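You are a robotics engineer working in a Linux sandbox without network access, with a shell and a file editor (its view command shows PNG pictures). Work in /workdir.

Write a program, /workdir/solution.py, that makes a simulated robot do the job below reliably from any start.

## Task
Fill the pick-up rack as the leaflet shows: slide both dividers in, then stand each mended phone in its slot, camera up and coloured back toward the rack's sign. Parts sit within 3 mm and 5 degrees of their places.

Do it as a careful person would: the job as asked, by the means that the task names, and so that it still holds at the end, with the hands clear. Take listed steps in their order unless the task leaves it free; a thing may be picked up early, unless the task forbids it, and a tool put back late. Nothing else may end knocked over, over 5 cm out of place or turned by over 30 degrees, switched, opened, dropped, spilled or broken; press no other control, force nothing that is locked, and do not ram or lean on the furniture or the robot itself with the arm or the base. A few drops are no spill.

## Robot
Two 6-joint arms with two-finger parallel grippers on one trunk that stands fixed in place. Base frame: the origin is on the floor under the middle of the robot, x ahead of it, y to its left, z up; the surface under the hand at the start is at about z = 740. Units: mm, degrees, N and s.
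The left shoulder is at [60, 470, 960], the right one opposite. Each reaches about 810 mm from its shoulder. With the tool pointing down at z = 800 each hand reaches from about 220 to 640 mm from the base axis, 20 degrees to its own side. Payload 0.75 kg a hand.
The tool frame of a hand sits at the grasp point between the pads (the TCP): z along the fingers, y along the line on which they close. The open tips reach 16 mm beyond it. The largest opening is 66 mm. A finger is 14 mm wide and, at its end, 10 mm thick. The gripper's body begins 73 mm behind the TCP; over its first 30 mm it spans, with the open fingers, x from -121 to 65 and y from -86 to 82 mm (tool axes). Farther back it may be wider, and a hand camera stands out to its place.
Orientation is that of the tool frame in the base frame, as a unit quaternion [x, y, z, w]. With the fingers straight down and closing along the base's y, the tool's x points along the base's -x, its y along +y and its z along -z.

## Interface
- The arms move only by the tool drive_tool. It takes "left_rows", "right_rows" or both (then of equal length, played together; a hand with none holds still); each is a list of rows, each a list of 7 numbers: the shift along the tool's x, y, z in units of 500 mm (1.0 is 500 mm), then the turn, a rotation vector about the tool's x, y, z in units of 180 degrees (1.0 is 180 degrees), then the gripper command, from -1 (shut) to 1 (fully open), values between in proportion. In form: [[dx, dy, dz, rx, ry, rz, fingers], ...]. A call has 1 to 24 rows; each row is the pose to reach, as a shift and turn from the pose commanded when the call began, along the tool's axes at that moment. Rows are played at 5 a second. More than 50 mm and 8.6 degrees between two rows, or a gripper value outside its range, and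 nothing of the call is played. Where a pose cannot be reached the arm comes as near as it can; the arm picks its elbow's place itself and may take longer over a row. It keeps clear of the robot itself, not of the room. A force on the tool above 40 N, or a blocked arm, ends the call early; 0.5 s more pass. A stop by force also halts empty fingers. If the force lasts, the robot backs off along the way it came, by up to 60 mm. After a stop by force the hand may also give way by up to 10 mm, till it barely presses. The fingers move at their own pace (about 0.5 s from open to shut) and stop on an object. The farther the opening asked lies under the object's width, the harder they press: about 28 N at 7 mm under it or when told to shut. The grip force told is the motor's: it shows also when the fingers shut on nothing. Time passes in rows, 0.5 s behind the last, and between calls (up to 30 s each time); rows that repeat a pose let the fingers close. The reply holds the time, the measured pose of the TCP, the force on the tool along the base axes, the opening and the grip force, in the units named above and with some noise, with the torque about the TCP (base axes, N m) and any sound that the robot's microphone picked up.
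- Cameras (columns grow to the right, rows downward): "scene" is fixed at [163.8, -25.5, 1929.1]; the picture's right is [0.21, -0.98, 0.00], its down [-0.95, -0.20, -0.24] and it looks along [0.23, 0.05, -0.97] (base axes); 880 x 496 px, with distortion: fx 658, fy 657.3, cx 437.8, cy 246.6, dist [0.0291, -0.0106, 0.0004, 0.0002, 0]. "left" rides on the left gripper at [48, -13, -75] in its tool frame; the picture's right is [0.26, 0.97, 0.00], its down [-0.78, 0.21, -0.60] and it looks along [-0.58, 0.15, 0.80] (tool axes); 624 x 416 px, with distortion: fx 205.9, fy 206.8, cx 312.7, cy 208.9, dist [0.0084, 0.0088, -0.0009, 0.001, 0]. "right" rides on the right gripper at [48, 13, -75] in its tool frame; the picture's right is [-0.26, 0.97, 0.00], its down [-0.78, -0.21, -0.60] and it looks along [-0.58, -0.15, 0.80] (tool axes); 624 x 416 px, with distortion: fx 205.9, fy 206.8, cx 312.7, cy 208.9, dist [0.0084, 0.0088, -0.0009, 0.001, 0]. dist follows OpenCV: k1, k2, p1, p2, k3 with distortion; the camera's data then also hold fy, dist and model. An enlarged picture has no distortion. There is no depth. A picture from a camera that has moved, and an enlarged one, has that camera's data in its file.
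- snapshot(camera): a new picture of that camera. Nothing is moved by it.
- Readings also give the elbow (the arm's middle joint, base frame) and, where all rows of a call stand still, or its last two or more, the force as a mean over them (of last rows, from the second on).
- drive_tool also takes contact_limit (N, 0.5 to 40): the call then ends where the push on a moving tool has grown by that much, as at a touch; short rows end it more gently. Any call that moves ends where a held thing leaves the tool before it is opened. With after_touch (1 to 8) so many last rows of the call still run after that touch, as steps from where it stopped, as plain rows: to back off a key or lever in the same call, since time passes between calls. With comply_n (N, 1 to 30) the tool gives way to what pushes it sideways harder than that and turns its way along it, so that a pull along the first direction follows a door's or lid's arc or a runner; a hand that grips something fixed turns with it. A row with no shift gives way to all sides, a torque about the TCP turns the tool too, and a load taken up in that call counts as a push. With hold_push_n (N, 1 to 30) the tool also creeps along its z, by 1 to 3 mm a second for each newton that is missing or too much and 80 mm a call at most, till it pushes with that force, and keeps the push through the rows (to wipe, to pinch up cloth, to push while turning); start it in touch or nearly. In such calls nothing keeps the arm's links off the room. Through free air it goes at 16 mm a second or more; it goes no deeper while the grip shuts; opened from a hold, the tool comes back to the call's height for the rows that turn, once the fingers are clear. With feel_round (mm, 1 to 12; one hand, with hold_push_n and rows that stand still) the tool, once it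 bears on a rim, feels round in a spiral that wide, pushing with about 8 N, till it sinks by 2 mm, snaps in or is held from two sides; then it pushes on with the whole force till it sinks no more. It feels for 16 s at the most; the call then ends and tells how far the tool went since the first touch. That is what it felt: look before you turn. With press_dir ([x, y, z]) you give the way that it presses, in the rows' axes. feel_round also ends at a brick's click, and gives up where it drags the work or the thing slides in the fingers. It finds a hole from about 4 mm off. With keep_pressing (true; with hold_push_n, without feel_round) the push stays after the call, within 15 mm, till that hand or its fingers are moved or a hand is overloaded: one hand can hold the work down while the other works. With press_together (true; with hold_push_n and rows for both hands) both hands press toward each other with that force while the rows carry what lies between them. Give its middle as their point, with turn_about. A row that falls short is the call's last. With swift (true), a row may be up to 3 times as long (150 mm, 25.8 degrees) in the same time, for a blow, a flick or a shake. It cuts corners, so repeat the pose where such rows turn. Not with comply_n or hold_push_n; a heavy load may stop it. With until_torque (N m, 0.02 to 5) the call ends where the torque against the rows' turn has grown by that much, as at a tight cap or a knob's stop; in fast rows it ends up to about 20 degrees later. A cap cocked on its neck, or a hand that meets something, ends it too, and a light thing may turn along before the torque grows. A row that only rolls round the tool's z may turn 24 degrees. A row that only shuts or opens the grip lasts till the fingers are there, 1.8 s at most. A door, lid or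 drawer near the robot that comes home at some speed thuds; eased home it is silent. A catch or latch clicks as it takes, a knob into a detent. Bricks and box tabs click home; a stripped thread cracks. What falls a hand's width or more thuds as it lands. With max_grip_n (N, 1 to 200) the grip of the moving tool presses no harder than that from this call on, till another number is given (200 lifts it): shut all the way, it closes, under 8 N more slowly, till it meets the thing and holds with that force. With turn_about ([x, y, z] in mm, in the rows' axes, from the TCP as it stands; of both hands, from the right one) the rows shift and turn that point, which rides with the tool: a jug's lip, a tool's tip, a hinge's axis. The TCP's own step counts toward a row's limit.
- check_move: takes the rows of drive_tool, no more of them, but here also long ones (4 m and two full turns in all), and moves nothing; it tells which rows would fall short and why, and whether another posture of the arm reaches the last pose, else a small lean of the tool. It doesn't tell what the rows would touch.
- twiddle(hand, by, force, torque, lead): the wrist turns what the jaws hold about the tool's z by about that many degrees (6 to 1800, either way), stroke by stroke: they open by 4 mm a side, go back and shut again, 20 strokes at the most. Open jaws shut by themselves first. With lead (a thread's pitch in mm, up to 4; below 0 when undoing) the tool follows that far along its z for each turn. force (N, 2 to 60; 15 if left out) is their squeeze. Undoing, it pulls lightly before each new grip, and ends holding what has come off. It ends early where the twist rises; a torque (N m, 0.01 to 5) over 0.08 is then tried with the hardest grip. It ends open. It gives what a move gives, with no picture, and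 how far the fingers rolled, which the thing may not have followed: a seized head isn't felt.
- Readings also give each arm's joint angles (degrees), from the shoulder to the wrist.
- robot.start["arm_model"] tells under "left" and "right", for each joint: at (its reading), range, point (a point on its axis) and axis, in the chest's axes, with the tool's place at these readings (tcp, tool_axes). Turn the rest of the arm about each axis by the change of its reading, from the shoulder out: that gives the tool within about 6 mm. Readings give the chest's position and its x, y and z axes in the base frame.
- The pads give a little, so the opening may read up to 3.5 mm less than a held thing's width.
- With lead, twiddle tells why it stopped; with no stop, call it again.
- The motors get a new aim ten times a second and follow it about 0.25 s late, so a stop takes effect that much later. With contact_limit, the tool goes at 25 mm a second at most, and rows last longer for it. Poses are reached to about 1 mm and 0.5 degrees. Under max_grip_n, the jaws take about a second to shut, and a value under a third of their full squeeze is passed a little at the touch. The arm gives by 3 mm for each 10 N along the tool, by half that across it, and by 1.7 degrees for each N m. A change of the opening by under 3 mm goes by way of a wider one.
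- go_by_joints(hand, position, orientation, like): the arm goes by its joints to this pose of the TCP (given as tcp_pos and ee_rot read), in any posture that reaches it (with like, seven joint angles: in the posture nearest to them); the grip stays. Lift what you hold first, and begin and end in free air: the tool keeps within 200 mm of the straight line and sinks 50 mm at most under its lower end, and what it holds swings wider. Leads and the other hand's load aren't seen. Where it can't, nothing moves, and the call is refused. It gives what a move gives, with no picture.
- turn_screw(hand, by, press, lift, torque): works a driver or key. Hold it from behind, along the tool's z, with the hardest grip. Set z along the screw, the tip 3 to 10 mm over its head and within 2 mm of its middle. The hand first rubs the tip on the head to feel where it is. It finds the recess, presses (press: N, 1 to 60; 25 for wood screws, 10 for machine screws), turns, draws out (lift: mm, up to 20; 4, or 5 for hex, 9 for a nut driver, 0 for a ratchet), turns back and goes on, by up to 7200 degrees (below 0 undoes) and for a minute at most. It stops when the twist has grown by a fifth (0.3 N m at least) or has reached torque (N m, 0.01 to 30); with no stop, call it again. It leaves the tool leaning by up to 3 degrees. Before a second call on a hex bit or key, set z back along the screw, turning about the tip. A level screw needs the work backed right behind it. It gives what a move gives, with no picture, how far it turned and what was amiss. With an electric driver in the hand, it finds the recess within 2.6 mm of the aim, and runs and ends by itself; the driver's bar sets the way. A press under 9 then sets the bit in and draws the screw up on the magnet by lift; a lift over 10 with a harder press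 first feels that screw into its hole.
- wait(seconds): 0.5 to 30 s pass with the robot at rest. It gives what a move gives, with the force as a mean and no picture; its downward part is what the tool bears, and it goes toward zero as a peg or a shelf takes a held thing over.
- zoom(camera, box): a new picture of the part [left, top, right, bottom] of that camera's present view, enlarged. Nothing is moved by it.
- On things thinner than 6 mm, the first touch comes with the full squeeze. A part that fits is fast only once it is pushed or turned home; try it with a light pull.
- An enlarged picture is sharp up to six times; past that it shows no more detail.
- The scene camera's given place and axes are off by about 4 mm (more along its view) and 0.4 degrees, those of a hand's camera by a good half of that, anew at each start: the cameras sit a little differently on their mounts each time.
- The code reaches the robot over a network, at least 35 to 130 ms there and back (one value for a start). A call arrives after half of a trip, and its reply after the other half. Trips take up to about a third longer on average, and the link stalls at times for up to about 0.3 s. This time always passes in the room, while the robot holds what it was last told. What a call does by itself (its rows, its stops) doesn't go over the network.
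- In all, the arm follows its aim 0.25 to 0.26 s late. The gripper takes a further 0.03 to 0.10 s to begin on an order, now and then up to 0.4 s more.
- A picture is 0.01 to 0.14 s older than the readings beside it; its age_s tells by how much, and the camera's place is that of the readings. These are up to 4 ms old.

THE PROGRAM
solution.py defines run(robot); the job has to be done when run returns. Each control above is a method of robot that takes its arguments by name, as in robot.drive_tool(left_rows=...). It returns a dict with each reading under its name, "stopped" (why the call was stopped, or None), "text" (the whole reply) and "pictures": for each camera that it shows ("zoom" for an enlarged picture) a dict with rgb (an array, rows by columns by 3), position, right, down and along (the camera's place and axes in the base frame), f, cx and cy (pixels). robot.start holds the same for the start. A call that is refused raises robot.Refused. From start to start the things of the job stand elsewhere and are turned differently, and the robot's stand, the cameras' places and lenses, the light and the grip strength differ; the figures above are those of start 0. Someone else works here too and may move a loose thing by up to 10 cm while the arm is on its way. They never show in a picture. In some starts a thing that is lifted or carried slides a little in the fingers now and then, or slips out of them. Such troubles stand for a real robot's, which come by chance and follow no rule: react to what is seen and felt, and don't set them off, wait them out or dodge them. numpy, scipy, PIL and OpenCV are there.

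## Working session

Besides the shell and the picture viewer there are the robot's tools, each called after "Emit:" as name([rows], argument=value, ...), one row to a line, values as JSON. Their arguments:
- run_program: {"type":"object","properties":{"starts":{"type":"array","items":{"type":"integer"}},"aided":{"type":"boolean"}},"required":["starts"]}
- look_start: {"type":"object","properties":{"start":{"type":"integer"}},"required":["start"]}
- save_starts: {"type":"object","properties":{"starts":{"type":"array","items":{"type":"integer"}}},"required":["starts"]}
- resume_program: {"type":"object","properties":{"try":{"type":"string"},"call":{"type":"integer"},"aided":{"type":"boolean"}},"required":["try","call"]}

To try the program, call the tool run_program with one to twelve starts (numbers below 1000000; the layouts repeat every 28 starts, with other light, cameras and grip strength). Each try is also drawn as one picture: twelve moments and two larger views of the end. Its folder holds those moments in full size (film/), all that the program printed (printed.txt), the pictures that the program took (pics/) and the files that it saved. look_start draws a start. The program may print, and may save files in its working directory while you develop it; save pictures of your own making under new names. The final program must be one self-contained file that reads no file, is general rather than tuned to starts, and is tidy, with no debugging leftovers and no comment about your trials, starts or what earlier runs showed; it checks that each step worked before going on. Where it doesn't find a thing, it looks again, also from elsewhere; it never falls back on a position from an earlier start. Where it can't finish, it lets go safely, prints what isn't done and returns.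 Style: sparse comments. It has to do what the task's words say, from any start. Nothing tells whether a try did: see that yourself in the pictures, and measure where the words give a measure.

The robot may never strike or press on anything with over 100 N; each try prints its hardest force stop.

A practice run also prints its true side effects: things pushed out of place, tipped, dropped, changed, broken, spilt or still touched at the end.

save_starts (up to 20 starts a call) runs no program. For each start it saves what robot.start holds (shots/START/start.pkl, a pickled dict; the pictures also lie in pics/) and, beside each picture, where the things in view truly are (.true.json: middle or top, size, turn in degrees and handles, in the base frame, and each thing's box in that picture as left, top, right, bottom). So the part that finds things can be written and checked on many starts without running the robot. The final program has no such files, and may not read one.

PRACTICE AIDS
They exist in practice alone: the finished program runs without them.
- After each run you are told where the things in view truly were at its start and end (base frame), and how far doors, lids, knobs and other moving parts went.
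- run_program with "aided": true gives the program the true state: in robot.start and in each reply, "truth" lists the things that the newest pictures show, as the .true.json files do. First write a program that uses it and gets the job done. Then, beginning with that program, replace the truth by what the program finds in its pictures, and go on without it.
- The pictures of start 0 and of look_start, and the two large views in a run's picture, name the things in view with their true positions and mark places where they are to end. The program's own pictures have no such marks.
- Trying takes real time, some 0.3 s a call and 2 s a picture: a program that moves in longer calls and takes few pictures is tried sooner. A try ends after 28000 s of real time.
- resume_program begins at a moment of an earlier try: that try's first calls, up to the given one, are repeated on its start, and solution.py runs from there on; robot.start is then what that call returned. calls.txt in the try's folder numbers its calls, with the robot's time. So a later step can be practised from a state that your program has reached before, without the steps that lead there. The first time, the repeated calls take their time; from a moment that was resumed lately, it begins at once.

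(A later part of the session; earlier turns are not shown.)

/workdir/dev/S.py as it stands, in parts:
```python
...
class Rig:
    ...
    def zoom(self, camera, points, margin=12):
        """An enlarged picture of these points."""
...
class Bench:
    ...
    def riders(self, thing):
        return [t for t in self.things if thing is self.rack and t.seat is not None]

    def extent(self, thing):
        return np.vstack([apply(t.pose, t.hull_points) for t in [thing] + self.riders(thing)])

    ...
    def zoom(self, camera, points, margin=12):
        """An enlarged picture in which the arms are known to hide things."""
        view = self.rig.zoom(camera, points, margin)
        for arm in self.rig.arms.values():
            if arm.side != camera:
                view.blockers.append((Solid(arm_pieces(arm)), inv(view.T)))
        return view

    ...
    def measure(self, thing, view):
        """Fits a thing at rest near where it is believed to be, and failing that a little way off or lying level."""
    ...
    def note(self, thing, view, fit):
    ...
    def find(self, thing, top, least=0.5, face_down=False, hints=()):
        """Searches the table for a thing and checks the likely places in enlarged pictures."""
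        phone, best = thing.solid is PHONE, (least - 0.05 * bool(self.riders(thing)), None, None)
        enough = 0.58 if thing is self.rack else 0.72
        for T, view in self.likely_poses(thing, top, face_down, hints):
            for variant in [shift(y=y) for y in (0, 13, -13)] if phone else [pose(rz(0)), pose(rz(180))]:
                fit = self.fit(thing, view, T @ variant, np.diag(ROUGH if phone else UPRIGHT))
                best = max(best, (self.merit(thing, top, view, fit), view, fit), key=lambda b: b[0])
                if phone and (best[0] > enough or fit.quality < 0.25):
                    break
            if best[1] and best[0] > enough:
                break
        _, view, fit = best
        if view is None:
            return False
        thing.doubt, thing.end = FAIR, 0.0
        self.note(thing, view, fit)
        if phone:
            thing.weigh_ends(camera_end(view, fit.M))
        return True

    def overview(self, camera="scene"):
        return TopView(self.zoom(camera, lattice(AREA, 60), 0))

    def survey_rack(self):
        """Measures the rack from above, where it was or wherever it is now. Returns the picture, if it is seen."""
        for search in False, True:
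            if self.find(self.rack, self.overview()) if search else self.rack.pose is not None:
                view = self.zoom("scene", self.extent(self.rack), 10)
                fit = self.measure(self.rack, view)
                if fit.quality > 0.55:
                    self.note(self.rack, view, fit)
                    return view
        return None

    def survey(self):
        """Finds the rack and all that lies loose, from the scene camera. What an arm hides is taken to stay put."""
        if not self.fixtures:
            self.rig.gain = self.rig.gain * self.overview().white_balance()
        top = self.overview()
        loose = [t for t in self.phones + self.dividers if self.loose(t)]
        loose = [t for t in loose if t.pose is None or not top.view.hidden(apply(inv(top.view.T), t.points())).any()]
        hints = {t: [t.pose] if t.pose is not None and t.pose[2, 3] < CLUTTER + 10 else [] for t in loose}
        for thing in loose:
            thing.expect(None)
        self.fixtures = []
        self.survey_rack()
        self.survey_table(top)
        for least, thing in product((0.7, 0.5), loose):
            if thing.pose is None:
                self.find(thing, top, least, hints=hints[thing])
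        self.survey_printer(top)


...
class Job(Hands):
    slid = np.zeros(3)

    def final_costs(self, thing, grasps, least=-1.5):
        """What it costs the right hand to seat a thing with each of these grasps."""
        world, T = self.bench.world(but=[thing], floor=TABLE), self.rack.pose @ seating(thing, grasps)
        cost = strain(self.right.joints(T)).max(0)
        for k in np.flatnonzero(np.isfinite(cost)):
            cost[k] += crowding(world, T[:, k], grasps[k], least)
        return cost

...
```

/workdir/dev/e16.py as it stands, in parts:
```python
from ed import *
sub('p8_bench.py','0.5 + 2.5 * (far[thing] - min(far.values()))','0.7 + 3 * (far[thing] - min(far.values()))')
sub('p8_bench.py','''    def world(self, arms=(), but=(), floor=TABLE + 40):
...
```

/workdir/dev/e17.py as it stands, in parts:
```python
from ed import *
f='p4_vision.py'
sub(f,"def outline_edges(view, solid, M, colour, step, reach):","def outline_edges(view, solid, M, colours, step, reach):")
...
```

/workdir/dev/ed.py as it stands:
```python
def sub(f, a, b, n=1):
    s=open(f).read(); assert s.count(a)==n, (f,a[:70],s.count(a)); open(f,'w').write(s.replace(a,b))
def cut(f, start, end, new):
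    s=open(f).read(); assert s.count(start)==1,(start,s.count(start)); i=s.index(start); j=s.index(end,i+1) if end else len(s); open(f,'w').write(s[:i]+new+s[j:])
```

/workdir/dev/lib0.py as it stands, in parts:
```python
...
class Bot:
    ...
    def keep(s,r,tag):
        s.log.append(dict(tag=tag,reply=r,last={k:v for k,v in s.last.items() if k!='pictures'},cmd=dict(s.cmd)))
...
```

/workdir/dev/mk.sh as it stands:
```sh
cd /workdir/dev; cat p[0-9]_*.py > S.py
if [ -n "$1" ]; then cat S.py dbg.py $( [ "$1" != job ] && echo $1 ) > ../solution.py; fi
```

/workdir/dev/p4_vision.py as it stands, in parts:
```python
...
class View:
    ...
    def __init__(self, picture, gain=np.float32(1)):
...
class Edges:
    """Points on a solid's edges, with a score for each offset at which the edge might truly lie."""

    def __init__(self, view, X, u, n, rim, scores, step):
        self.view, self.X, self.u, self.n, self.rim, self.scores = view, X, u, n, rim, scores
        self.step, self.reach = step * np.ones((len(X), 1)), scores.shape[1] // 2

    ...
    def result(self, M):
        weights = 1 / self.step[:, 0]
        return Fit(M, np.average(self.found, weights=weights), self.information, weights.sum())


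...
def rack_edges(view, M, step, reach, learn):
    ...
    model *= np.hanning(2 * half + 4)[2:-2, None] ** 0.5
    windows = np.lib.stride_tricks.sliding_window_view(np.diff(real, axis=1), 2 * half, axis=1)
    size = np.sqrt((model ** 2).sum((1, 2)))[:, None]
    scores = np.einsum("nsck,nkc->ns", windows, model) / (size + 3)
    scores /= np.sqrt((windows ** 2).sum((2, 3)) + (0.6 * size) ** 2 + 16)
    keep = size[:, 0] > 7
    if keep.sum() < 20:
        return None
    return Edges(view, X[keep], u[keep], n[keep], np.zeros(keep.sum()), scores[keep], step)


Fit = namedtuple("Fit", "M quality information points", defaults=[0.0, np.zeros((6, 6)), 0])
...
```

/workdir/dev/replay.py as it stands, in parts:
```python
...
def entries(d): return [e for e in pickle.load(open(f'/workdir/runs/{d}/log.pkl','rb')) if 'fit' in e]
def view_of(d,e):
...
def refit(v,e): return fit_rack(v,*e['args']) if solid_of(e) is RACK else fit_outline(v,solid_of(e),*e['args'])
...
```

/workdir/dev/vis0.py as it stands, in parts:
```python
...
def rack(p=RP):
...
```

```bash
cd /workdir/dev; sed -n 440,881p p9_job.py
```

```text
        grasps = DIVIDER_GRASPS if divider else top_grasps(thing.pose)
        to_go = None if divider else costs_to_go(self.final_costs(thing, FINALS))
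        G = np.array([grasp.G for grasp in grasps]).reshape(-1, 4, 4)
        T, options = thing.pose @ G, []
        own = np.array([grasp.cost for grasp in grasps]) + thing.miss_costs(T)
        own += self.final_costs(thing, grasps) if divider else self.ground_costs(T, bite(G))
        for arm in [self.right] if divider else self.arms:
            q = arm.joints(np.array([T, T @ shift(z=-STANDOFF)]))
            cost = strain(q).max(0) + own + (0 if divider else (to_go[arm.side] + TAKE_COSTS).min())
            if keep:
                cost += np.minimum(abs(q[0] - keep[1]).max(1) / 6, 6) if arm is keep[0] else 6
            options += [(cost[k], arm, grasps[k], q[:, k]) for k in np.flatnonzero(np.isfinite(cost))]
        world, best = self.bench.world(but=[thing], floor=TABLE - 30), (np.inf, None, None)
        for cost, arm, grasp, q in sorted(options, key=lambda option: option[0]):
            if cost >= best[0]:
                break
            gap = arm_gap(world, arm, q, grasp.opening).min()
            if gap < 0.5 and arm_gap(world, arm, q, grasp.opening, spare=0).min() < (-3 if keep else -6):
                continue
            cost += max(8 - gap, 0) / 1.5 + 3 * max(2 - gap, 0)
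            if not divider and cost < best[0]:
                rest = to_go[arm.side] - (to_go[arm.side] + TAKE_COSTS).min()
                cost += (meeting_costs(grasp, cost + rest + TAKE_COSTS < best[0]) + rest).min()
            if cost < best[0]:
                best = cost, arm, grasp
        if best[0] == np.inf and (divider or to_go["left"].min() == np.inf):
            raise Trouble(f"no way to take the {thing.name} to its place")
        return best[1:]

    def go_beside(self, thing):
        """Takes the right hand's camera to where it sees the side of a divider."""
        others = [apply(inv(thing.pose), t.pose[:3, 3]) for t in self.bench.resting(thing) if t.solid is DIVIDER]
        sides = [-np.sign(p[0]) for p in others if np.linalg.norm(p) < 70] or [1, -1]

        def wanted(q, C):
            across = unit(apply(inv(thing.pose), C[:, :3, 3]))[:, 0]
            return 20 * np.clip(0.6 - np.max([side * across for side in sides], 0), 0, 1)

        self.go_to_view(self.right, thing.points().mean(0), 240, wanted)

    def go_in_front(self, aside):
        """Takes the right hand's camera to where it sees the phones' backs, with the rack across the picture."""
        middle = self.rack.pose @ shift(z=95)

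        def wanted(q, C):
            C = inv(middle) @ C
            return 12 * np.linalg.norm(unit(C[:, :3, 3]) - [aside, -0.5, 0.85], axis=1) + 6 * abs(C[:, 0, 1])

        self.go_to_view(self.right, middle[:3, 3], 255, wanted)

    def view_divider(self, thing):
        """Tells its high end from its low end."""
        self.go_beside(thing)
        view = self.bench.zoom("right", thing.points(), 30)
        fit = max((self.bench.fit(thing, view, thing.pose @ pose(rz(flip)), np.diag(STANDING)) for flip in (0, 180)),
                  key=lambda fit: fit.quality)
        if fit.quality < 0.45:
            raise Trouble(f"the {thing.name} is not where it was")
        self.bench.note(thing, view, fit)

    def sight(self, arm, thing, grasp):
        try:
            view, fit = self.look(arm, thing)
        except Trouble:
            thing.misses.append(thing.pose @ grasp.G)
            thing.blanks.append(thing.pose)
            raise
        thing.blanks = []
        if thing.solid is PHONE:
            thing.weigh_ends(camera_end(view, fit.M))

    def pick(self, thing):
        if thing.solid is DIVIDER:
            self.view_divider(thing)
        else:
            self.bench.survey_ground(self.bench.overview())
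        keep = None
        for _ in range(4):
            arm, grasp = self.choose_grasp(thing, keep)
            if thing.solid is PHONE and (arm is None or len(thing.misses) > 3) and self.drag(thing):
                return
            if arm is None:
                raise Trouble(f"the {thing.name} is out of reach")
            T = thing.pose @ grasp.G @ shift(z=-STANDOFF)
            distance, angle = apart(arm.tool(), T)
            if keep and distance < 25 and angle < 15:
                break
            self.park(self.other(arm))
            arm.opening = grasp.opening
            if thing.misses and not keep and thing.solid is PHONE:
                self.go_to_view(arm, thing.pose[:3, 3], 190, lambda q, C: 8 * C[:, 2, 2])
            else:
                self.go(arm, T)
            self.sight(arm, thing, grasp)
            keep = arm, arm.joints(thing.pose @ grasp.G)
        else:
            raise Trouble(f"no steady view of the {thing.name}")
        thing.home = thing.pose if thing.home is None else thing.home
        self.close_on(arm, thing, grasp, lambda: self.look(arm, thing, 0.5))
        self.rig.line(arm, shift(z=45) @ arm.tool(), 0.4, free=False)
        self.inspect_load(arm)

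    def hand_over(self, giver):
        taker, thing = self.other(giver), giver.load
        self.park(taker)
        for _ in range(3):
            to_go = costs_to_go(self.final_costs(thing, FINALS))[giver.side]
            cost = meeting_costs(giver.grasp, np.isfinite(to_go)) + to_go
            plans = ((TAKES[k], self.meeting(giver, taker, TAKES[k])) for k in np.argsort(cost)[:8] if cost[k] < np.inf)
            grasp, P = next((plan for plan in plans if plan[1] is not None), (None, None))
            if grasp is None:
                raise Trouble(f"no way to pass the {thing.name} on")
            planned = giver.grasp.G
            self.go(giver, P @ planned)
            self.inspect_load(giver)
            if apart(planned, giver.grasp.G)[0] < 8:
                break
        thing.expect(giver.load_pose(), np.array([4, 4, 4, 2, 2, 2.0]))
        taker.opening = grasp.opening
        self.go(taker, thing.pose @ grasp.G @ shift(z=-STANDOFF))
        self.look(taker, thing, 0.45)
        self.close_on(taker, thing, grasp, lambda: self.look(taker, thing, 0.45))
        self.let_go(giver, giver.grasp.opening, STANDOFF)
        self.inspect_load(taker)

    def over(self, thing, offset, lean=0.0):
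        """The tool's pose that holds the load so far off its seat, in the rack's axes, leaning toward the sign."""
        return self.rack.pose @ shift(*offset) @ thing.place @ pose(rx(lean)) @ self.right.grasp.G

    def foot_error(self, thing, T):
        """How far the ends of the load's foot are from where this pose of the tool would have them."""
        foot = np.array([[0, -52, 0], [0, 52, 0]] if thing.solid is DIVIDER else [[-22, -62.5, 0], [22, -62.5, 0]])
        foot = apply(inv(self.right.grasp.G), foot)
        return (apply(self.right.tool(), foot) - apply(T, foot)) @ self.rack.pose[:3, :3]

    def hover(self, thing, T, tolerance, free):
        self.rig.settle(self.right, T, lambda: abs(self.foot_error(thing, T) / tolerance).max(), shift(z=11) @ T,
                        0.3, free)

    def lower(self, thing, T, patience):
        """One step down; False if the load bears on something. Long steps against a rim would tip the rack."""
        self.rig.line(self.right, T, 0.25, free=False)
        short = self.foot_error(thing, T)[:, 2].mean() - patience
        return short < (2.5 if self.right.upward_force > max(self.right.drags) + 3 else 7.5)

    def insert(self, thing):
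        arm, rim, divider = self.right, entry(thing), thing.solid is DIVIDER
        self.park(self.left)
        self.go(arm, self.over(thing, (0, 0, rim + 25)))
        for attempt, (across, along) in enumerate(((0, 0), (0, 1.5), (1.5, 1), (-1.5, 2), (0, 3))):
            self.inspect_load(arm)
            self.look(arm, self.rack, 0.4)
            if self.final_costs(thing, [arm.grasp], -4)[0] == np.inf:
                arm.grasp = arm.grasp._replace(final=False)
                return
            if divider:
                # It clears the back wall, then rides down it, leaning so that its toe clears the front wall.
                lean = 2.5 + along
                steps = [self.over(thing, (across, -3 - along, rim + z), lean) for z in (6, -10, -18)]
                steps += [self.over(thing, (0, 2 + along, z), lean) for z in (52, 33, 26, 18)]
                steps.append(self.over(thing, (0, 0, 6), 1))
            else:
                steps = [self.over(thing, (0, across, z)) for z in (rim + 8, rim - 8, rim - 16)]
                steps.append(self.over(thing, (0, 0, 6)))
            self.hover(thing, steps[0], [0.9, 2.2, 3.5] if divider else [3, 1.2, 3.5], True)
            if all(self.lower(thing, step, attempt / 2) for step in steps[1:]):
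                return self.seat(thing)
            self.rig.line(arm, shift(z=17) @ steps[0], 0.3, free=False)
        arm.grasp = arm.grasp._replace(final=not divider)
        raise Trouble(f"the {thing.name} does not go in")

    def seat(self, thing, by_sight=True):
        """Sets the load down in the middle of its slot, lets go and measures how it stands."""
        arm, phone = self.right, thing.solid is PHONE

        def error():
            return self.foot_error(thing, self.over(thing, (0, 0, 0))).mean(0)

        for attempt in range(4 if phone else 1):
            if phone:
                if by_sight:
                    self.inspect_load(arm, free=False)
                    self.look(arm, self.rack, 0.36)
                    if (abs(error()[:2]) > [14, 7]).any():
                        raise Trouble(f"the {thing.name} seems to be beside its slot")
                if attempt and abs(error() / [0.9, 1.3, 4]).max() < 1 + 0.3 * attempt:
                    break
                self.hover(thing, self.over(thing, (0, 0, 5)), [0.9, 1.5, 4], False)
            self.rig.line(arm, self.over(thing, (0, 0, -2.5)), 0.2, free=False)
        if error()[2] > 8:
            raise Trouble(f"the {thing.name} does not go home")
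        thing.seat = inv(self.rack.pose) @ arm.load_pose()
        thing.expect(arm.load_pose())
        self.let_go(arm, self.release_opening(thing, arm.grasp), 45)
        self.review(thing)

    def release_opening(self, thing, grasp):
        """An opening that leaves the fingers about as much room outside as inside."""
        world, T = self.bench.world(but=[thing], floor=TABLE), thing.pose @ grasp.G
        extra = max(e for e in (10, 14, 18) if e == 10 or hand_gap(world, T, grasp.width + e, 0) > e / 2 - 2.5)
        return min(grasp.width + extra, OPEN)

    def check(self, thing, view):
        """A thing's pose in the rack, by a picture in which the rack has just been measured; None if it is unseen."""
        home = self.rack.pose @ thing.place
        if thing.solid is DIVIDER:
            fit = self.bench.fit(thing, view, home, np.diag([0.6, 1.2, 2, 0.6, 0.8, 0.4]))
        else:
            # A phone either stands upright or has tipped over against one wall of its slot.
            foot = home @ shift(np.clip((thing.seat - thing.place)[0, 3], -10, 10), -62.5)
            fit, *tipped = (self.bench.fit(thing, view, foot @ pose(rx(lean), (0, 0, -0.3 * lean)) @ shift(y=62.5),
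                                           spread((shift(y=-62.5), [3.5, 0.3, 1.2, 0.2 + abs(lean) / 5, 0.6, 0.2])))
                            for lean in (0, 5, -5))
            fit = max([fit] + [f for f in tipped if f.quality > fit.quality + 0.08], key=lambda f: f.quality)
        return inv(self.rack.pose) @ view.T @ fit.M if fit.quality > 0.55 else None

    def rack_views(self, thing):
        """Pictures in which the rack has been measured, each from another side."""
        for aside in 0, 0.4, -0.4:
            if thing.solid is DIVIDER:
                self.go_beside(thing)
            else:
                self.go_in_front(aside)
            yield self.look(self.right, self.rack, 0.45)[0]
            if thing.solid is PHONE and not aside:
                for arm in self.arms:
                    self.park(arm)
                yield from filter(None, [self.bench.survey_rack()])

    def review(self, thing):
        """Measures a thing in the rack, and the phones that a hand may have brushed, till two sightings agree."""
        def gap(pair):
            return np.dot(apart(*pair), [1, 0.4])

        thing.checked = False
        sightings = {t: [t.seat] * t.checked for t in self.bench.riders(self.rack) if t is thing or t.solid is PHONE}
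        unseen = set(sightings)
        for view in self.rack_views(thing):
            for each, seats in list(sightings.items()):
                seat = self.check(each, view)
                if seat is not None:
                    seats.append(seat)
                    unseen.discard(each)
                    pair = min(combinations(seats, 2), key=gap, default=(seat, seat))
                    each.seat = between(*pair, 0.5) if gap(pair) < 3 else seat
                    each.expect(self.rack.pose @ each.seat)
                    if len(seats) > 1 and gap(pair) < 1.7:
                        del sightings[each]
            if not sightings:
                break
        for each in self.bench.riders(self.rack):
            if each is thing or each.solid is PHONE:
                each.checked = each not in unseen
        if not thing.checked:
            thing.pose = thing.seat = None
            raise Trouble(f"the {thing.name} does not stand in its slot")

    def straighten(self, thing):
        """Takes hold of a thing in its slot, shifts it by what it was seen to be off and sets it down again."""
        arm, grasps = self.right, DIVIDER_GRASPS if thing.solid is DIVIDER else TAKES[len(RELAYS):]
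        cost = self.final_costs(thing, grasps) + [grasp.cost for grasp in grasps]
        if cost.min() == np.inf:
            raise Trouble(f"no room to take the {thing.name} again")
        T = thing.pose @ np.array([grasp.G for grasp in grasps])
        grasp = grasps[np.argmin(cost + thing.miss_costs(T) + duration(arm.joints(T), arm.q) / 4)]
        grasp = grasp._replace(opening=self.release_opening(thing, grasp))
        self.park(self.left)
        arm.opening = grasp.opening
        self.go(arm, thing.pose @ grasp.G @ shift(z=-50))
        self.close_on(arm, thing, grasp, lambda: self.look(arm, thing, 0.45))
        self.rig.line(arm, shift(z=5) @ arm.tool(), 0.25, free=False)
        self.seat(thing, by_sight=False)

    def place(self, thing):
        """Does whatever is left to do, from wherever the thing is."""
        again, phone = 0, thing.solid is PHONE
        for _ in range(16):
            holder = self.bench.holder(thing)
            if holder and (holder.askew > 1 or not phone and not holder.grasp.final):
                self.put_back(holder)
                self.recover()
            elif holder and phone and thing.end < 1:
                self.show(holder)
            elif holder is self.right and holder.grasp.final:
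                self.insert(thing)
            elif holder:
                self.hand_over(holder)
            elif thing.pose is None:
                self.search(thing)
            elif thing.seat is None:
                self.pick(thing)
            elif not thing.checked:
                self.review(thing)
            elif thing.in_place(2.1 + 0.2 * again if phone else 3, 3.5):
                return
            else:
                again += 1
                self.straighten(thing)
        raise Trouble(f"the {thing.name} does not come to its place")

    def fetch(self, thing):
        """Moves a phone to where it can still be reached when its turn comes."""
        for _ in range(14):
            if self.bench.holder(thing):
                self.put_back(self.bench.holder(thing))
            elif thing.pose is None:
                self.search(thing)
            elif self.hemmed_in(thing, True):
                self.pick(thing)
            else:
                return

    def search(self, thing):
        """Looks for a thing on the table, then with the hands' cameras. Once handled, it may be face down or seated."""
        def found(camera):
            top, sides = self.bench.overview(camera), 1 + (thing.solid is PHONE and thing.home is not None)
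            return any(self.bench.find(thing, top, face_down=side) for side in range(sides))

        for arm in self.arms:
            self.park(arm)
        if found("scene"):
            return
        if thing.home is not None and not thing.sought:
            thing.seat, thing.pose, thing.sought = thing.place, self.rack.pose @ thing.place, True
            return self.review(thing)
        for arm, side in (self.right, -1), (self.left, 1):
            for x, y in () if arm.load else ((480, 120), (480, 400)):
                self.go_to_view(arm, np.array([x, side * y, TABLE]), 330, lambda q, C: 10 * C[:, 2, 2])
                if found(arm.side):
                    return
        thing.blanks = []
        raise Trouble(f"the {thing.name} is not to be seen")

    def back_off(self):
        """Draws a load straight out of the rack, and empty fingers straight back from what they are near."""
        for arm in sorted(self.arms, key=lambda arm: arm.load is not None):
            try:
                if arm.load:
                    rise = self.over(arm.load, (0, 0, entry(arm.load) + 25))[:3, 3] - arm.tool()[:3, 3]
                    if arm is self.right and np.linalg.norm(rise[:2]) < 80 and rise[2] > 5:
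                        self.rig.line(arm, shift(z=rise[2]) @ arm.tool(), 0.3, free=False)
                elif arm_gap(self.bench.world([self.other(arm)]), arm, arm.q, arm.width) < 15:
                    self.let_go(arm, min(max(arm.opening, arm.width + 10, 18), OPEN), 50)
            except Trouble as trouble:
                print(f"Backing off another way: {trouble}.")
            self.park(arm)

    def recover(self):
        self.back_off()
        self.bench.survey()

    def persist(self, step, *things):
        for attempt in range(6):
            try:
                if attempt:
                    self.recover()
                return step(*things)
            except (Trouble, ValueError) as trouble:
                if attempt == 5:
                    raise Trouble(trouble)
                print(f"Trying again: {trouble}.")

    def calibrate_on_best(self, arm):
        bright = [t for t in self.bench.resting() if t.solid is PHONE and t.colour != "black"]
        if arm is self.right and self.rack.pose is not None:
            self.calibrate(arm, self.rack, 300)
        elif bright:
            handy = [400, SHOULDER[arm.side][1] / 2]
            self.calibrate(arm, min(bright, key=lambda t: np.linalg.norm(t.pose[:2, 3] - handy)), 210)
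        else:
            raise Trouble("no phone is to be seen")

    def prepare(self):
        for arm in self.right, self.left:
            self.rig.anchor(arm)
            self.park(arm, TABLE + 120)
        self.bench.survey()

    def steps(self):
        """The leaflet's steps; within each, what stands farthest comes first."""
        def reach(thing):
            return np.linalg.norm((self.rack.pose @ thing.place)[:2, 3] - SHOULDER["right"][:2])

        return [sorted(step, key=reach, reverse=True) for step in [self.bench.dividers] + self.bench.rows]

    def do_step(self, number):
        def undone():
            return [t for t in self.steps()[number] if not t.in_place(2.4 if t.solid is PHONE else 3, 4)]

        if undone():
            self.attempt(self.draw_rack_near)
            for phone in self.bench.phones:
                if not phone.fetched and self.hemmed_in(phone, True):
                    phone.fetched = True
                    self.attempt(self.fetch, phone)
        for thing in undone():
            self.attempt(self.place, thing)

    def work(self):
        self.persist(self.prepare)
        for arm in self.right, self.left:
            self.persist(self.calibrate_on_best, arm)
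        self.persist(self.bench.survey)
        if self.rack.pose is None:
            self.persist(self.search, self.rack)
        for number in 3 * [0, 1, 2, 3]:
            for _ in range(3):
                self.do_step(number)
            if not all(divider.checked for divider in self.bench.dividers):
                raise Trouble("the dividers are not in")

    def attempt(self, step, *things):
        try:
            self.persist(step, *things)
        except Trouble as trouble:
            print(f"Leaving it for now: {trouble}.")
            self.leave()

    def leave(self):
        """Empties the hands and takes them clear."""
        try:
            self.persist(self.empty_hands)
        except Trouble as trouble:
            print(f"The hands are not clear: {trouble}.")

    def empty_hands(self):
        self.back_off()
        for arm in self.arms:
            if arm.load:
                self.put_back(arm)
                self.recover()


def run(robot):
    job = Job(robot)
    try:
        job.work()
    except Trouble as trouble:
        print(f"Giving up: {trouble}.")
    job.leave()
    undone = [thing.name for thing in job.bench.dividers + job.bench.phones if not thing.in_place()]
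    print("Not in place: " + ", ".join(undone) + "." if undone else "The rack is filled.")
```

```bash
cd /workdir/dev; cat replay.py; echo ------; cat dbg.py; echo -----; cat endchk.py; echo ----; cat t124.py; ls ../runs | tail -30
```

```text
from dv import *
import json,glob,pickle
_pics={}
def entries(d): return [e for e in pickle.load(open(f'/workdir/runs/{d}/log.pkl','rb')) if 'fit' in e]
def view_of(d,e):
    if d not in _pics:
        calls=[int(l.split()[0]) for l in open(f'/workdir/runs/{d}/calls.txt') if l.split()[-1]=='zoom']
        files=sorted(glob.glob(f"/workdir/runs/{d}/pics/*_zoom.json"),key=lambda f:int(f.split('/')[-1].split('_')[0]))
        _pics[d]=[(c,f[:-5],json.load(open(f))) for c,f in zip(calls[-len(files):],files)]
    _,f,j=[p for p in _pics[d] if p[0]<=e['call'] and abs(p[2]['f']-e['f'])+abs(p[2]['cx']-e['c'][0])<.3][-1]; j=dict(j)
    j['rgb']=cv2.imread(f+'.png')[:,:,::-1]
    v=View(j,e['gain']); v.T=e['T']; v.q=e['q']; v.camera=e['camera']
    v.blockers=[(RACK if isinstance(s,str) else Solid(s),M) for s,M in e['blockers']]
    return v
def solid_of(e): return {'R':RACK,'P':PHONE,'D':DIVIDER}[e['kind']] if isinstance(e['kind'],str) else Solid(e['kind'])
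def refit(v,e): return fit_rack(v,*e['args']) if solid_of(e) is RACK else fit_outline(v,solid_of(e),*e['args'])
if __name__=='__main__':
    import sys
    d=sys.argv[1]; ims=[]
    for e in entries(d):
        if str(e['n']) in sys.argv[2:]:
            v=view_of(d,e); f=refit(v,e); s=solid_of(e)
            print(e['n'],'old %.2f new %.2f'%(e['fit'][1],f.quality),'col %.1f'%unlike(tone(v.colour_of(s,f.M)),tone(e['args'][-1])) if s is not RACK else '',untwist(inv(e['args'][0])@f.M),'sd',np.sqrt(np.diag(inv(f.information+1e-4*np.eye(6)))))
            im=draw(v,[(s,e['args'][0],(255,0,0)),(s,f.M,(0,0,255))],1); cv2.putText(im,str(e['n']),(5,20),0,.7,(0,0,255),2); ims.append(im)
    mont(ims,'/workdir/pics/m.png',3,600)
------


# ================================================================ development only
import pickle, time, sys, traceback
def wrap(a): return (a + 180) % 360 - 180
np.set_printoptions(suppress=True, linewidth=200, precision=1)
DBG = SimpleNamespace(truth={}, log=[], n=0, calls=0, robot=None, t0=time.time(), last=None, save=True, job=None, rest={}, held=lambda: [a.load.colour + ' mended phone' for a in (DBG.job.arms if DBG.job else []) if a.load])
def _truth(thing, T=None):
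    T = thing.pose if T is None else T
    if thing.solid is RACK: t = DBG.truth.get('pick-up rack'); z = 740
    elif thing.solid is PHONE: t = DBG.truth.get(thing.colour + ' mended phone'); z = t and t[0]['centre'][2]
    else: t = DBG.truth.get('rack divider')
    if not t or T is None: return ''
    mid = apply(T, [0, 0, 48.5 if thing.solid is RACK else 52 if thing.solid is DIVIDER else 0])
    t = min(t, key=lambda a: np.linalg.norm(mid - a['centre']))
    return 'err %s yaw %.1f (tilt %.0f/%.0f)' % (mid - t['centre'], wrap(heading(T) - t['yaw']), np.degrees(np.arccos(min(1, abs(T[2, 2])))), t['tilt'])
class Spy:
    def __init__(s, r): s.r = r; s.start = r.start; s.Refused = r.Refused; s.take(r.start)
    def take(s, reply):
        new = {}
        for t in reply.get('truth') or []: new.setdefault(t['name'], []).append(t)
        for k, v in new.items():
            old = DBG.rest.setdefault(k, v)
            if k != 'rack divider' and 'mailer' not in k and k not in DBG.held() and np.linalg.norm(np.subtract(old[0]['centre'], v[0]['centre'])) + abs(wrap(old[0]['yaw'] - v[0]['yaw'])) * (v[0]['tilt'] < 45) > 3.5:
                print('  MOVED c%d' % DBG.calls, k, old[0]['centre'], old[0]['yaw'], '->', v[0]['centre'], v[0]['yaw'], 'tilt', v[0]['tilt']); DBG.rest[k] = v
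            elif k in DBG.held(): DBG.rest[k] = v
        DBG.truth.update(new)
        if 'right_tcp_pos' in reply: DBG.last = reply
        return reply
    def __getattr__(s, name):
        def call(**k):
            DBG.calls += 1
            r = s.take(getattr(s.r, name)(**k))
            if r.get('stopped'): print('  STOPPED', DBG.calls, r['stopped'])
            if name == 'drive_tool':
                DBG.log.append(dict(call=DBG.calls, args=k, reply={a: b for a, b in r.items() if a != 'pictures'}))
                if 'ound' in r['text'] or 'short' in r['text']: print('  TEXT', DBG.calls, [l for l in r['text'].split('\n') if 'ound' in l or 'short' in l])
            return r
        return call
def _draw(view, items, name):
    im = np.ascontiguousarray(np.clip(view.image[:, :, ::-1], 0, 255).astype(np.uint8))
    for solid, M, col in items:
        for p in view.edge_points(solid, M, 6)[1]: cv2.circle(im, tuple((p * 8).astype(int).tolist()), 7, col, -1, cv2.LINE_AA, 3)
    cv2.imwrite(name, im, [cv2.IMWRITE_JPEG_QUALITY, 88])
def _wrapfit(f, rack):
    def g(view, *a):
        fit = f(view, *a); solid, guess = (RACK, a[0]) if rack else a[:2]
        DBG.n += 1
        DBG.fit = 'f%03d' % DBG.n
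        if DBG.save:
            _draw(view, [(solid, guess, (255, 0, 0)), (solid, fit.M, (0, 0, 255))], 'f%03d_c%03d.jpg' % (DBG.n, DBG.calls))
        kind = 'R' if rack else 'P' if solid is PHONE else 'D' if solid is DIVIDER else solid.corners
        DBG.log.append(dict(call=DBG.calls, n=DBG.n, kind=kind, args=a if rack else a[1:], fit=tuple(fit), T=view.T, told=view.told, q=view.q, camera=view.camera,
                            gain=view.gain, f=view.f, c=view.c, blockers=[('R' if s is RACK else s.corners, M) for s, M in view.blockers]))
        return fit
    return g
fit_outline, fit_rack = _wrapfit(fit_outline, False), _wrapfit(fit_rack, True)
_vi = View.__init__
def _vinit(s, picture, gain=np.float32(1)): _vi(s, picture, gain); s.gain = gain
View.__init__ = _vinit
_fit = Bench.fit
def _bfit(s, thing, view, T, root):
    fit = _fit(s, thing, view, T, root)
    x = ' plain %.2f end %.2f' % (plainness(view, fit.M), camera_end(view, fit.M)) if thing.solid is PHONE and thing.seat is None and thing not in [a.load for a in s.rig.arms.values()] else ''
    col = '' if thing.solid is RACK else ' col %.1f' % unlike(tone(view.colour_of(thing.solid, fit.M)), tone(COLOURS[thing.colour]))
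    print('  %s c%d %s %s q %.2f n %d%s%s d %s %s' % (DBG.fit, DBG.calls, view.camera, thing.name, fit.quality, fit.points, col, x, untwist(inv(T) @ view.T @ fit.M), _truth(thing, view.T @ fit.M)))
    return fit
Bench.fit = _bfit
def _trace(cls, name, after=None):
    f = getattr(cls, name)
    def g(s, *a, **k):
        c = DBG.calls
        if not after: print(' >', name, c, 't', DBG.last['t'], *[getattr(x, 'name', getattr(x, 'side', '')) for x in a])
        r = f(s, *a, **k)
        if after: after(s, c, r, *a, **k)
        return r
    setattr(cls, name, g)
def _line(s, c, r, arm, T, *a, **k):
    print('    line c%d' % DBG.calls, arm.side, 'off', untwist(inv(T) @ arm.tool()), 'F', np.array(DBG.last[arm.side + '_wrist_force']), 'w', arm.width, *([] if not (arm.load and arm.grasp.final and DBG.job) else ['foot', DBG.job.foot_error(arm.load, DBG.job.over(arm.load, (0, 0, 0))).mean(0)]))
def _go(s, c, r, arm, T, *a, **k):
    print('    go c%d-%d' % (c, DBG.calls), arm.side, 'at', T[:3, 3], 'q', arm.q.round(), 'off', untwist(inv(T) @ arm.tool()), 'w', arm.width)
def _grip(s, c, r, arm, o, *a, **k): print('    grip c%d' % DBG.calls, arm.side, o, 'w', arm.width, DBG.last[arm.side + '_grip_force'])
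_trace(Rig, 'line', _line); _trace(Rig, 'grip', _grip)
if 'Job' in globals():
    _trace(Job, 'go', _go)
    _ji = Job.__init__
    def _jinit(s, r): _ji(s, r); DBG.job = s
    Job.__init__ = _jinit
    def _true(thing):
        T = DBG.truth.get('pick-up rack'); t = DBG.truth.get('rack divider' if thing.solid is DIVIDER else thing.colour + ' mended phone')
        if not (T and t): return ''
        R = pose(rz(T[0]['yaw']), [*T[0]['centre'][:2], 740]); want = apply(thing.place, [0, 0, 52 * (thing.solid is DIVIDER)])
        t = min(t, key=lambda a: np.linalg.norm(apply(inv(R), a['centre']) - want)); return 'TRUE %s tilt %s' % (apply(inv(R), t['centre']) - want, t['tilt'])
    def _seat(thing, seat):
        mid = shift(z=52 * (thing.solid is DIVIDER))
        return '%s %s %.1f mm %.1f deg %s' % (thing.name, (seat @ mid - thing.place @ mid)[:3, 3], *apart(seat @ mid, thing.place @ mid), _true(thing))
    def _check(s, c, r, thing, view): print('  CHECK' if r is not None else '  UNSEEN', _seat(thing, thing.seat if r is None else r))
    _trace(Job, 'check', _check)
    def _agreed(s, c, r, thing):
        for t in s.bench.riders(s.rack):
            if t is thing or t.solid is PHONE: print('  AGREED' if t.checked else '  LOST', _seat(t, t.seat))
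    _trace(Job, 'review', _agreed)
    def _front(s, c, r, aside): print('  FRONT', aside, apply(inv(s.rack.pose @ shift(z=95)), (s.right.tool() @ s.right.lens)[:3, 3]))
    _trace(Job, 'go_in_front', _front)
    def _co(s, c, r, arm, thing, grasp, look): print('  HOLD', arm.side, 'wide' if grasp.width > 20 else 'flat', 'final' if grasp.final else '', 'tip', apply(arm.grasp.G, [PAD_X, 0, TIP]), 'dir', arm.grasp.G[:3, 2] * 10, 'q', arm.q.round())
    _trace(Job, 'close_on', _co)
    for _n in 'fetch drag draw_rack_near calibrate put_back pick hand_over insert seat straighten search recover review show'.split():
        if hasattr(Job, _n): _trace(Job, _n)
_run = run if 'run' in globals() else None
def run(robot):
    out = sys.stdout; sys.stdout = open('dbg.txt', 'w', 1)
    try: (experiment if 'experiment' in globals() else _run)(Spy(robot))
    except Exception: traceback.print_exc(file=sys.stdout)
    finally:
        sys.stdout.close(); sys.stdout = out
        print(''.join([l for l in open('dbg.txt') if not l.startswith(' ')][-14:]), end='')
        print('calls', DBG.calls, 'real', round(time.time() - DBG.t0), 'sim', DBG.last['t'])
        pickle.dump(DBG.log, open('log.pkl', 'wb'))
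-----
import numpy as np, re, sys
def check(line):
    it=re.findall(r'(pick-up rack|rack divider|\w+ mended phone) middle \[([^\]]*)\], turned (-?[\d.]+)',line)
    r=[i for i in it if i[0]=='pick-up rack'][0]; c=np.array(eval(r[1])); a0=float(r[2])
    L=(("white","blue","orange"),("green","pink","black"),("red","yellow","purple"))
    want={k+' mended phone':(x,y,z) for row,y,z in zip(L,(40,0,-40),(846,828,810)) for k,x in zip(row,(-83.4,0,83.4))}
    out=[]
    a=np.radians(a0); R=np.array([[np.cos(a),np.sin(a)],[-np.sin(a),np.cos(a)]])
    for n,p,y in it:
        if n=='pick-up rack': continue
        p=np.array(eval(p)); q=np.r_[R@(p-c)[:2],p[2]]
        w=want.get(n) or (np.sign(q[0])*41.7,0,800)
        out.append((np.linalg.norm(q-w),n.split()[0],np.round(q-w,1),(float(y)-a0+180)%360-180))
    w=max(out,key=lambda o:o[0]); return 'n=%d worst %.1f mm %s %s; worst turn %.0f'%(len(out),w[0],w[1],w[2],max(abs(o[3]) for o in out))
for l in open(sys.argv[1]):
    if l.strip(): print(l.split(':')[0],check(l))
----
from replay import *
d='033_start2809'
e=[e for e in entries(d) if e['n']==12][0]; v=view_of(d,e); M=e['fit'][0]
X,u,n,rim=v.edge_points(PHONE,M,6)
for k in 5,45,90,130:
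    print(k,rim[k]); print(v.profiles(u[k:k+1],n[k:k+1],np.arange(-12,13,1.5)[None],0.6)[0].T.round().astype(int))
print(v.f,v.size)
028_start15
028_start16
028_start17
028_start18
028_start19
028_start20
028_start21
028_start22
028_start23
028_start24
028_start25
030_start20
031_start9
032_start20
032_start23
032_start24
032_start44
032_start97
033_start26
033_start27
033_start2800
033_start2801
033_start2802
033_start2803
033_start2804
033_start2805
033_start2806
033_start2807
033_start2808
033_start2809
```

```bash
cd /workdir/dev; cat > e18.py <<'EOF'
from ed import *
f='p4_vision.py'
sub(f,'''    def __init__(self, view, X, u, n, rim, scores, step):
        self.view, self.X, self.u, self.n, self.rim, self.scores = view, X, u, n, rim, scores
''','''    def __init__(self, view, X, u, n, rim, scores, step, credit=1):
        self.view, self.X, self.u, self.n, self.rim, self.scores, self.credit = view, X, u, n, rim, scores, credit
''')
sub(f,"return Fit(M, np.average(self.found, weights=weights), self.information, weights.sum())",
      "return Fit(M, self.credit * np.average(self.found, weights=weights), self.information, weights.sum())")
sub(f,'''    return Edges(view, X[keep], u[keep], n[keep], np.zeros(keep.sum()), scores[keep], step)
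''','''    # Where most edges would not show, a few good ones prove little: a table's edge has those too.
    credit = min(1, keep.mean() / 0.6) ** 2
    return Edges(view, X[keep], u[keep], n[keep], np.zeros(keep.sum()), scores[keep], step, credit)
''')
f='p8_bench.py'
sub(f,"(least - 0.05 * bool(self.riders(thing)), None, None)","(least - 0.1 * bool(self.riders(thing)), None, None)")
cut(f,'''        for search in False, True:
''','''    def survey(self):''','''        known = [] if self.rack.pose is None else [self.rack.pose]
        for search in False, True:
            if self.find(self.rack, self.overview(), hints=known) if search else known:
                view = self.zoom("scene", self.extent(self.rack), 10)
                fit = self.measure(self.rack, view)
                if fit.quality > (0.45 if search and self.riders(self.rack) else 0.55):
                    self.note(self.rack, view, fit)
                    return view
        return None

''')
f='p9_job.py'
sub(f,"    slid = np.zeros(3)\n","    slid, setbacks = np.zeros(3), 0\n")
sub(f,'''        except Trouble as trouble:
            print(f"Leaving it for now: {trouble}.")
''','''        except Trouble as trouble:
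            self.setbacks += 1
            if self.setbacks > 4:
                raise
            print(f"Leaving it for now: {trouble}.")
''')
EOF
python3 e18.py && sh mk.sh && awk 'length>120' S.py; cat dv.py; cat fake.py | head -80; grep -n -E 'scene rack' ../runs/033_start2809/dbg.txt | sed -n 1,40p | cut -c1-140
```

```text
from S import *
from data import *
from mont import mont
import time
def wrap(a): return (a + 180) % 360 - 180
np.set_printoptions(suppress=True,linewidth=200,precision=2)
def nominal(h):
    return twist(np.array([48,-12.8,-75,-31.14,-23.99,72.42]) if h=='left' else np.array([48,12.8,-75,-25.67,-33.42,100.78]))
def handview(e,h,w=66):
    v=View(pic(e)); v.read=v.told@inv(nominal(h))
    v.blockers=[(fingers_solid(w,3),inv(nominal(h)))]
    return v
def draw(view,items,k=1.5,im=None):
    if im is None: im=cv2.resize(view.image[:,:,::-1].astype(np.uint8),None,fx=k,fy=k,interpolation=cv2.INTER_CUBIC)
    for solid,M,col in items:
        X,u,n,_=view.edge_points(solid,M,4)
        for p in u: cv2.circle(im,tuple(((p+.5)*k*8-4).astype(int).tolist()),7,col,-1,cv2.LINE_AA,3)
    return im
def truth_rack(tr):
    t=[t for t in tr if t['name']=='pick-up rack'][0]; return pose(rz(t['yaw']),[*t['centre'][:2],740])
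def truth_phone(tr,c):
    t=[t for t in tr if t['name']==c+' mended phone'][0]; return pose(rz(t['yaw']),t['centre']),t['tilt']
"""Kinematic stand-in: perfect arms, perfect looks."""
from dv import *
import S, json, glob, pickle
def truth(s):
    T={}
    for f in sorted(glob.glob(f'/workdir/shots/{s}/pics/*.true.json')):
        for t in json.load(open(f))['things']: T[t['name'],tuple(t.get('centre',()))]=t
    return list(T.values())
class Fake:
    class Refused(Exception): pass
    def __init__(s,n):
        s.start=pickle.load(open(f'/workdir/shots/{n}/start.pkl','rb')); s.state={k:v for k,v in s.start.items() if k!='pictures'}; s.state['stopped']=None; s.rows=0; s.calls=0
        s.T={h:pose(Rotation.from_quat(s.start[h+'_ee_rot']).as_matrix(),s.start[h+'_tcp_pos']) for h in SIDES}
    def drive_tool(s,**k):
        for h in SIDES:
            rows=k.get(h+'_rows')
            if rows:
                R=np.array(rows)[:,:6]*([500]*3+[180]*3); P=[np.eye(4)]+[twist(r) for r in R]
                assert len(rows)<=24
                for a,b in zip(P,P[1:]):
                    d=apart(a,b); assert d[0]<50 and d[1]<8.6,d
                s.T[h]=s.T[h]@P[-1]; s.rows+=len(rows); s.calls+=1
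                s.state[h+'_tcp_pos']=s.T[h][:3,3]; s.state[h+'_ee_rot']=Rotation.from_matrix(s.T[h][:3,:3]).as_quat()
                s.state[h+'_joint angles']=np.insert(inverse(h,s.T[h])*MIRROR[h],2,0)
                s.state[h+'_gripper_width']=max((rows[-1][6]+1)*33,s.held.get(h,0) if rows[-1][6]<-0.9 else 0)
        return s.state
    def go_by_joints(s,hand,position,orientation,like): s.T[hand]=pose(Rotation.from_quat(orientation).as_matrix(),position); return s.state
    held={}
def make(n,rng=None):
    r=Fake(n); j=Job(r); b=j.bench; tr=truth(n)
    for a in j.arms: a.lag[:]=0; j.rig.anchor(a); a.learn_lag=lambda *x:None
    b.rack.expect(truth_rack(tr))
    for t in b.phones:
        try: P,tilt=truth_phone(tr,t.colour)
        except IndexError: continue
        if tilt>1:
            e=[x for x in tr if x['name']==t.colour+' mended phone'][0]; dz=e['foot_top_z'][1]-e['foot_top_z'][0]-8
            P=P@pose(rx(tilt) if abs(dz-125*np.sin(np.radians(tilt)))<abs(dz-59*np.sin(np.radians(tilt))) else ry(tilt))
        t.expect(P)
    D=[pose(rz(t['yaw']),[*t['centre'][:2],744]) for t in tr if t['name']=='rack divider']
    for t,T,x in zip(b.dividers,D,(-GROOVE_X,GROOVE_X)): t.expect(T); t.place=shift(x,0,GROOVE_FLOOR)
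    v=View(r.start['pictures']['scene']); v.image*=TopView(v).white_balance(); top=TopView(v)
    b.survey_table(top); b.survey_printer(top)
    b.overview=lambda *a:None; b.survey_ground=lambda t:None; j.look=lambda *a,**k:(None,SimpleNamespace(M=None)); S.camera_end=lambda *a:2; j.inspect_load=lambda *a,**k:None; j.go_beside=lambda t:None; b.note=lambda *a:None; j.view_divider=lambda t:None; j.review=lambda t:(j.go_in_front(0),setattr(t,"seat",t.place),setattr(t,"checked",True),t.expect(b.rack.pose@t.place))
    co=j.close_on
    def close_on(arm,thing,grasp,look): r.held[arm.side]=grasp.width; co(arm,thing,grasp,look)
    j.close_on=close_on
    return j,r
3:  f001 c8 scene rack q 0.24 n 1678 d [ 3.8 -3.1 13.5 -3.7 -3.   0.2] 
4:  f002 c8 scene rack q 0.70 n 1757 d [-1.1 -2.  -2.9  0.6  0.2 -0. ] 
5:  f003 c9 scene rack q 0.70 n 1790 d [ 0.   0.5 -3.6  0.5  0.1 -0. ] 
29:  f027 c25 scene rack q 0.70 n 1790 d [-0.1  0.4 -3.3  0.5  0.1  0. ] 
41:  f036 c41 scene rack q 0.70 n 1774 d [ 0.4 -0.2 -1.6  0.2  0.1 -0.1] 
56:  f047 c59 scene rack q 0.70 n 1780 d [-0.3 -0.5 -1.9  0.2  0.1  0. ] 
244:  f125 c199 scene rack q 0.69 n 1508 d [ 0.   0.9 -1.3  0.2  0.  -0. ] 
361:  f171 c285 scene rack q 0.70 n 1210 d [-0.5  1.  -1.1  0.2  0.1 -0. ] 
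440:  f207 c331 scene rack q 0.70 n 1169 d [-0.3  0.2 -0.8  0.2  0.1 -0. ] 
525:  f247 c379 scene rack q 0.70 n 1115 d [-0.1  1.2 -0.9  0.2  0.1 -0.1] 
609:  f286 c425 scene rack q 0.66 n 1152 d [ 0.   1.1 -0.8  0.3  0.1 -0.4] 
715:  f334 c484 scene rack q 0.63 n 1168 d [ 0.1  0.7 -1.1  0.2  0.1 -0.2] 
846:  f395 c559 scene rack q 0.64 n 1130 d [ 0.2  1.3 -0.7  0.3  0.1 -0.1] 
951:  f446 c607 scene rack q 0.63 n 1120 d [-0.2  0.9 -0.7  0.3  0.1 -0.1] 
988:  f458 c622 scene rack q 0.57 n 1167 d [-0.   0.2 -0.9  0.3  0.  -0. ] 
989:  f459 c622 scene rack q 0.57 n 1163 d [-0.1  0.2 -0.8  0.3  0.1 -0. ] 
1114:  f515 c698 scene rack q 0.54 n 1087 d [-0.7  0.9 -0.8  0.3  0.1  0. ] 
1115:  f516 c698 scene rack q 0.54 n 1082 d [-0.7  0.8 -0.6  0.3  0.1  0. ] 
1116:  f517 c700 scene rack q 0.12 n 1121 d [ 2.   0.  12.8  0.4 -2.4 -0. ] 
1117:  f518 c700 scene rack q 0.55 n 956 d [ 0.1 -2.1 -0.6  0.9  0.2 -0. ] 
1118:  f519 c701 scene rack q 0.57 n 270 d [  0.8 -20.8   3.1   0.4   0.2   1.1] 
1119:  f520 c701 scene rack q 0.49 n 311 d [-1.3 14.6  1.2 -0.8 -0.3  1.1] 
1120:  f521 c702 scene rack q 0.15 n 692 d [ 0.5  1.7  0.8 -0.2  0.3  1.6] 
1121:  f522 c702 scene rack q 0.14 n 784 d [-0.1 -4.7  0.9  0.  -2.3  1.5] 
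1122:  f523 c703 scene rack q 0.07 n 252 d [-1.3 -4.2 -3.7  0.1 -0.7  4.6] 
1123:  f524 c703 scene rack q 0.11 n 208 d [-1.5 -2.7  3.2  0.1 -0.4 -0.5] 
1124:  f525 c704 scene rack q 0.25 n 595 d [-2.4 -0.6 -2.9  0.  -0.   0. ] 
1125:  f526 c704 scene rack q 0.28 n 564 d [-2.  -0.9 -5.5  0.  -0.1  0. ] 
1133:  f529 c711 scene rack q 0.25 n 594 d [-2.1 -0.8 -4.   0.  -0.   0. ] 
1134:  f530 c711 scene rack q 0.25 n 598 d [-6.2 -0.8 -4.6  0.  -0.1  0. ] 
1135:  f531 c713 scene rack q 0.11 n 1300 d [ 1.  -0.3 11.   0.8 -1.3  1. ] 
1136:  f532 c713 scene rack q 0.54 n 1120 d [ 0.3 -2.1 -0.4  0.9  0.1  1. ] 
1137:  f533 c714 scene rack q 0.30 n 207 d [ 0.3 10.3 -6.3 -0.3 -0.9  0.8] 
1138:  f534 c714 scene rack q 0.24 n 320 d [-0.1 11.5  8.9 -0.5  2.3  0.8] 
1139:  f535 c715 scene rack q 0.57 n 269 d [  0.6 -20.7   3.5   0.5   0.3   1.1] 
1140:  f536 c715 scene rack q 0.49 n 310 d [-0.8 14.5  1.7 -0.8 -0.2  1.1] 
1141:  f537 c716 scene rack q 0.09 n 491 d [ 3.6  3.5 -3.2 -0.1 -2.   1.7] 
1142:  f538 c716 scene rack q 0.07 n 528 d [ 8.2  6.9  3.5 -0.2 -0.7  6.5] 
1143:  f539 c717 scene rack q 0.24 n 601 d [-2.5 -0.6 -2.5  0.   0.   0. ] 
1144:  f540 c717 scene rack q 0.23 n 603 d [-5.3 -0.9 -4.6  0.  -0.1  0. ] 
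```

```bash
cd /workdir/runs; for d in 033_*; do echo -n "$d: "; grep -E 'scene rack' $d/dbg.txt | awk '{for(i=1;i<=NF;i++) if($i=="q"){printf "%s ", $(i+1); break}}' | cut -c1-170; echo; done
```

```text
033_start26: 0.15 0.84 0.83 0.83 0.83 0.83 0.83 0.83 0.72 0.79 0.72 0.73 0.72 0.73 0.75 0.75 0.76 

033_start27: 0.34 0.17 0.14 0.73 0.80 0.79 0.79 0.79 0.84 0.84 0.82 0.81 0.80 0.79 0.79 0.76 0.79 0.79 0.73 

033_start2800: 0.86 0.16 0.86 0.86 0.86 0.85 0.80 0.76 0.75 0.72 0.72 0.71 0.71 0.71 0.71 0.86 0.80 0.79 0.80 0.81 

033_start2801: 0.20 0.74 0.75 0.74 0.75 0.76 0.74 0.74 0.66 0.65 0.67 0.68 0.70 0.71 0.73 0.75 0.77 

033_start2802: 0.22 0.72 0.74 0.80 0.81 0.74 0.78 0.68 0.66 0.73 0.70 0.70 0.70 0.72 0.76 0.71 0.69 0.67 

033_start2803: 0.82 0.19 0.83 0.83 0.83 0.82 0.82 0.82 0.83 0.82 0.82 0.83 0.82 0.81 0.79 0.77 0.78 

033_start2804: 0.80 0.12 0.74 0.74 0.74 0.74 0.69 0.67 0.67 0.70 0.68 0.68 0.69 0.69 0.69 0.65 0.68 

033_start2805: 0.25 0.69 0.69 0.70 0.70 0.70 0.72 0.72 0.73 0.72 0.73 0.75 0.74 0.76 0.79 

033_start2806: 0.17 0.79 0.80 0.80 0.81 0.80 0.84 0.83 0.80 0.82 0.83 0.82 0.83 0.81 0.82 0.77 0.73 0.78 0.78 

033_start2807: 0.41 0.64 0.63 0.63 0.62 0.62 0.65 0.74 0.79 0.79 0.80 0.80 0.78 0.78 0.81 

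033_start2808: 0.85 0.20 0.86 0.86 0.84 0.85 0.85 0.78 0.77 0.79 0.73 0.73 0.82 0.82 0.81 0.80 0.80 0.78 0.76 0.77 

033_start2809: 0.24 0.70 0.70 0.70 0.70 0.70 0.69 0.70 0.70 0.70 0.66 0.63 0.64 0.63 0.57 0.57 0.54 0.54 0.12 0.55 0.57 0.49 0.15 0.14 0.07 0.11 0.25 0.28 0.25 0.25 0.11 0.54 0.30 0.24 
```

```bash
cd /workdir/dev; cat > t125.py <<'EOF'
from replay import *
import sys
rng=np.random.default_rng(0)
for d,ns in ('033_start2809',(458,515,518,519,520,532,535,539)),:
    for e in entries(d):
        if e['n'] in ns:
            f=refit(view_of(d,e),e); print(e['n'],e['camera'],'old %.2f new %.2f'%(e['fit'][1],f.quality),flush=True)
for d in '033_start2807','033_start2801','033_start2805','033_start2802':
    E=[e for e in entries(d) if isinstance(e['kind'],str) and e['kind']=='R' and e['fit'][1]>0.36]
    out=[]
    for k in rng.permutation(len(E))[:22]:
        e=E[k]; f=refit(view_of(d,e),e); out.append(f.quality-e['fit'][1])
    print(d,len(E),np.sort(out)[:4],flush=True)
EOF
time python3 t125.py
```

```text
458 scene old 0.57 new 0.57
515 scene old 0.54 new 0.54
518 scene old 0.55 new 0.55
519 scene old 0.57 new 0.16
520 scene old 0.49 new 0.24
532 scene old 0.54 new 0.54
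535 scene old 0.57 new 0.16
539 scene old 0.24 new 0.24
033_start2807 70 [0. 0. 0. 0.]
033_start2801 69 [0. 0. 0. 0.]
033_start2805 71 [0. 0. 0. 0.]
033_start2802 81 [0. 0. 0. 0.]
real	0m40.378s
user	1m1.995s
sys	0m0.588s
```

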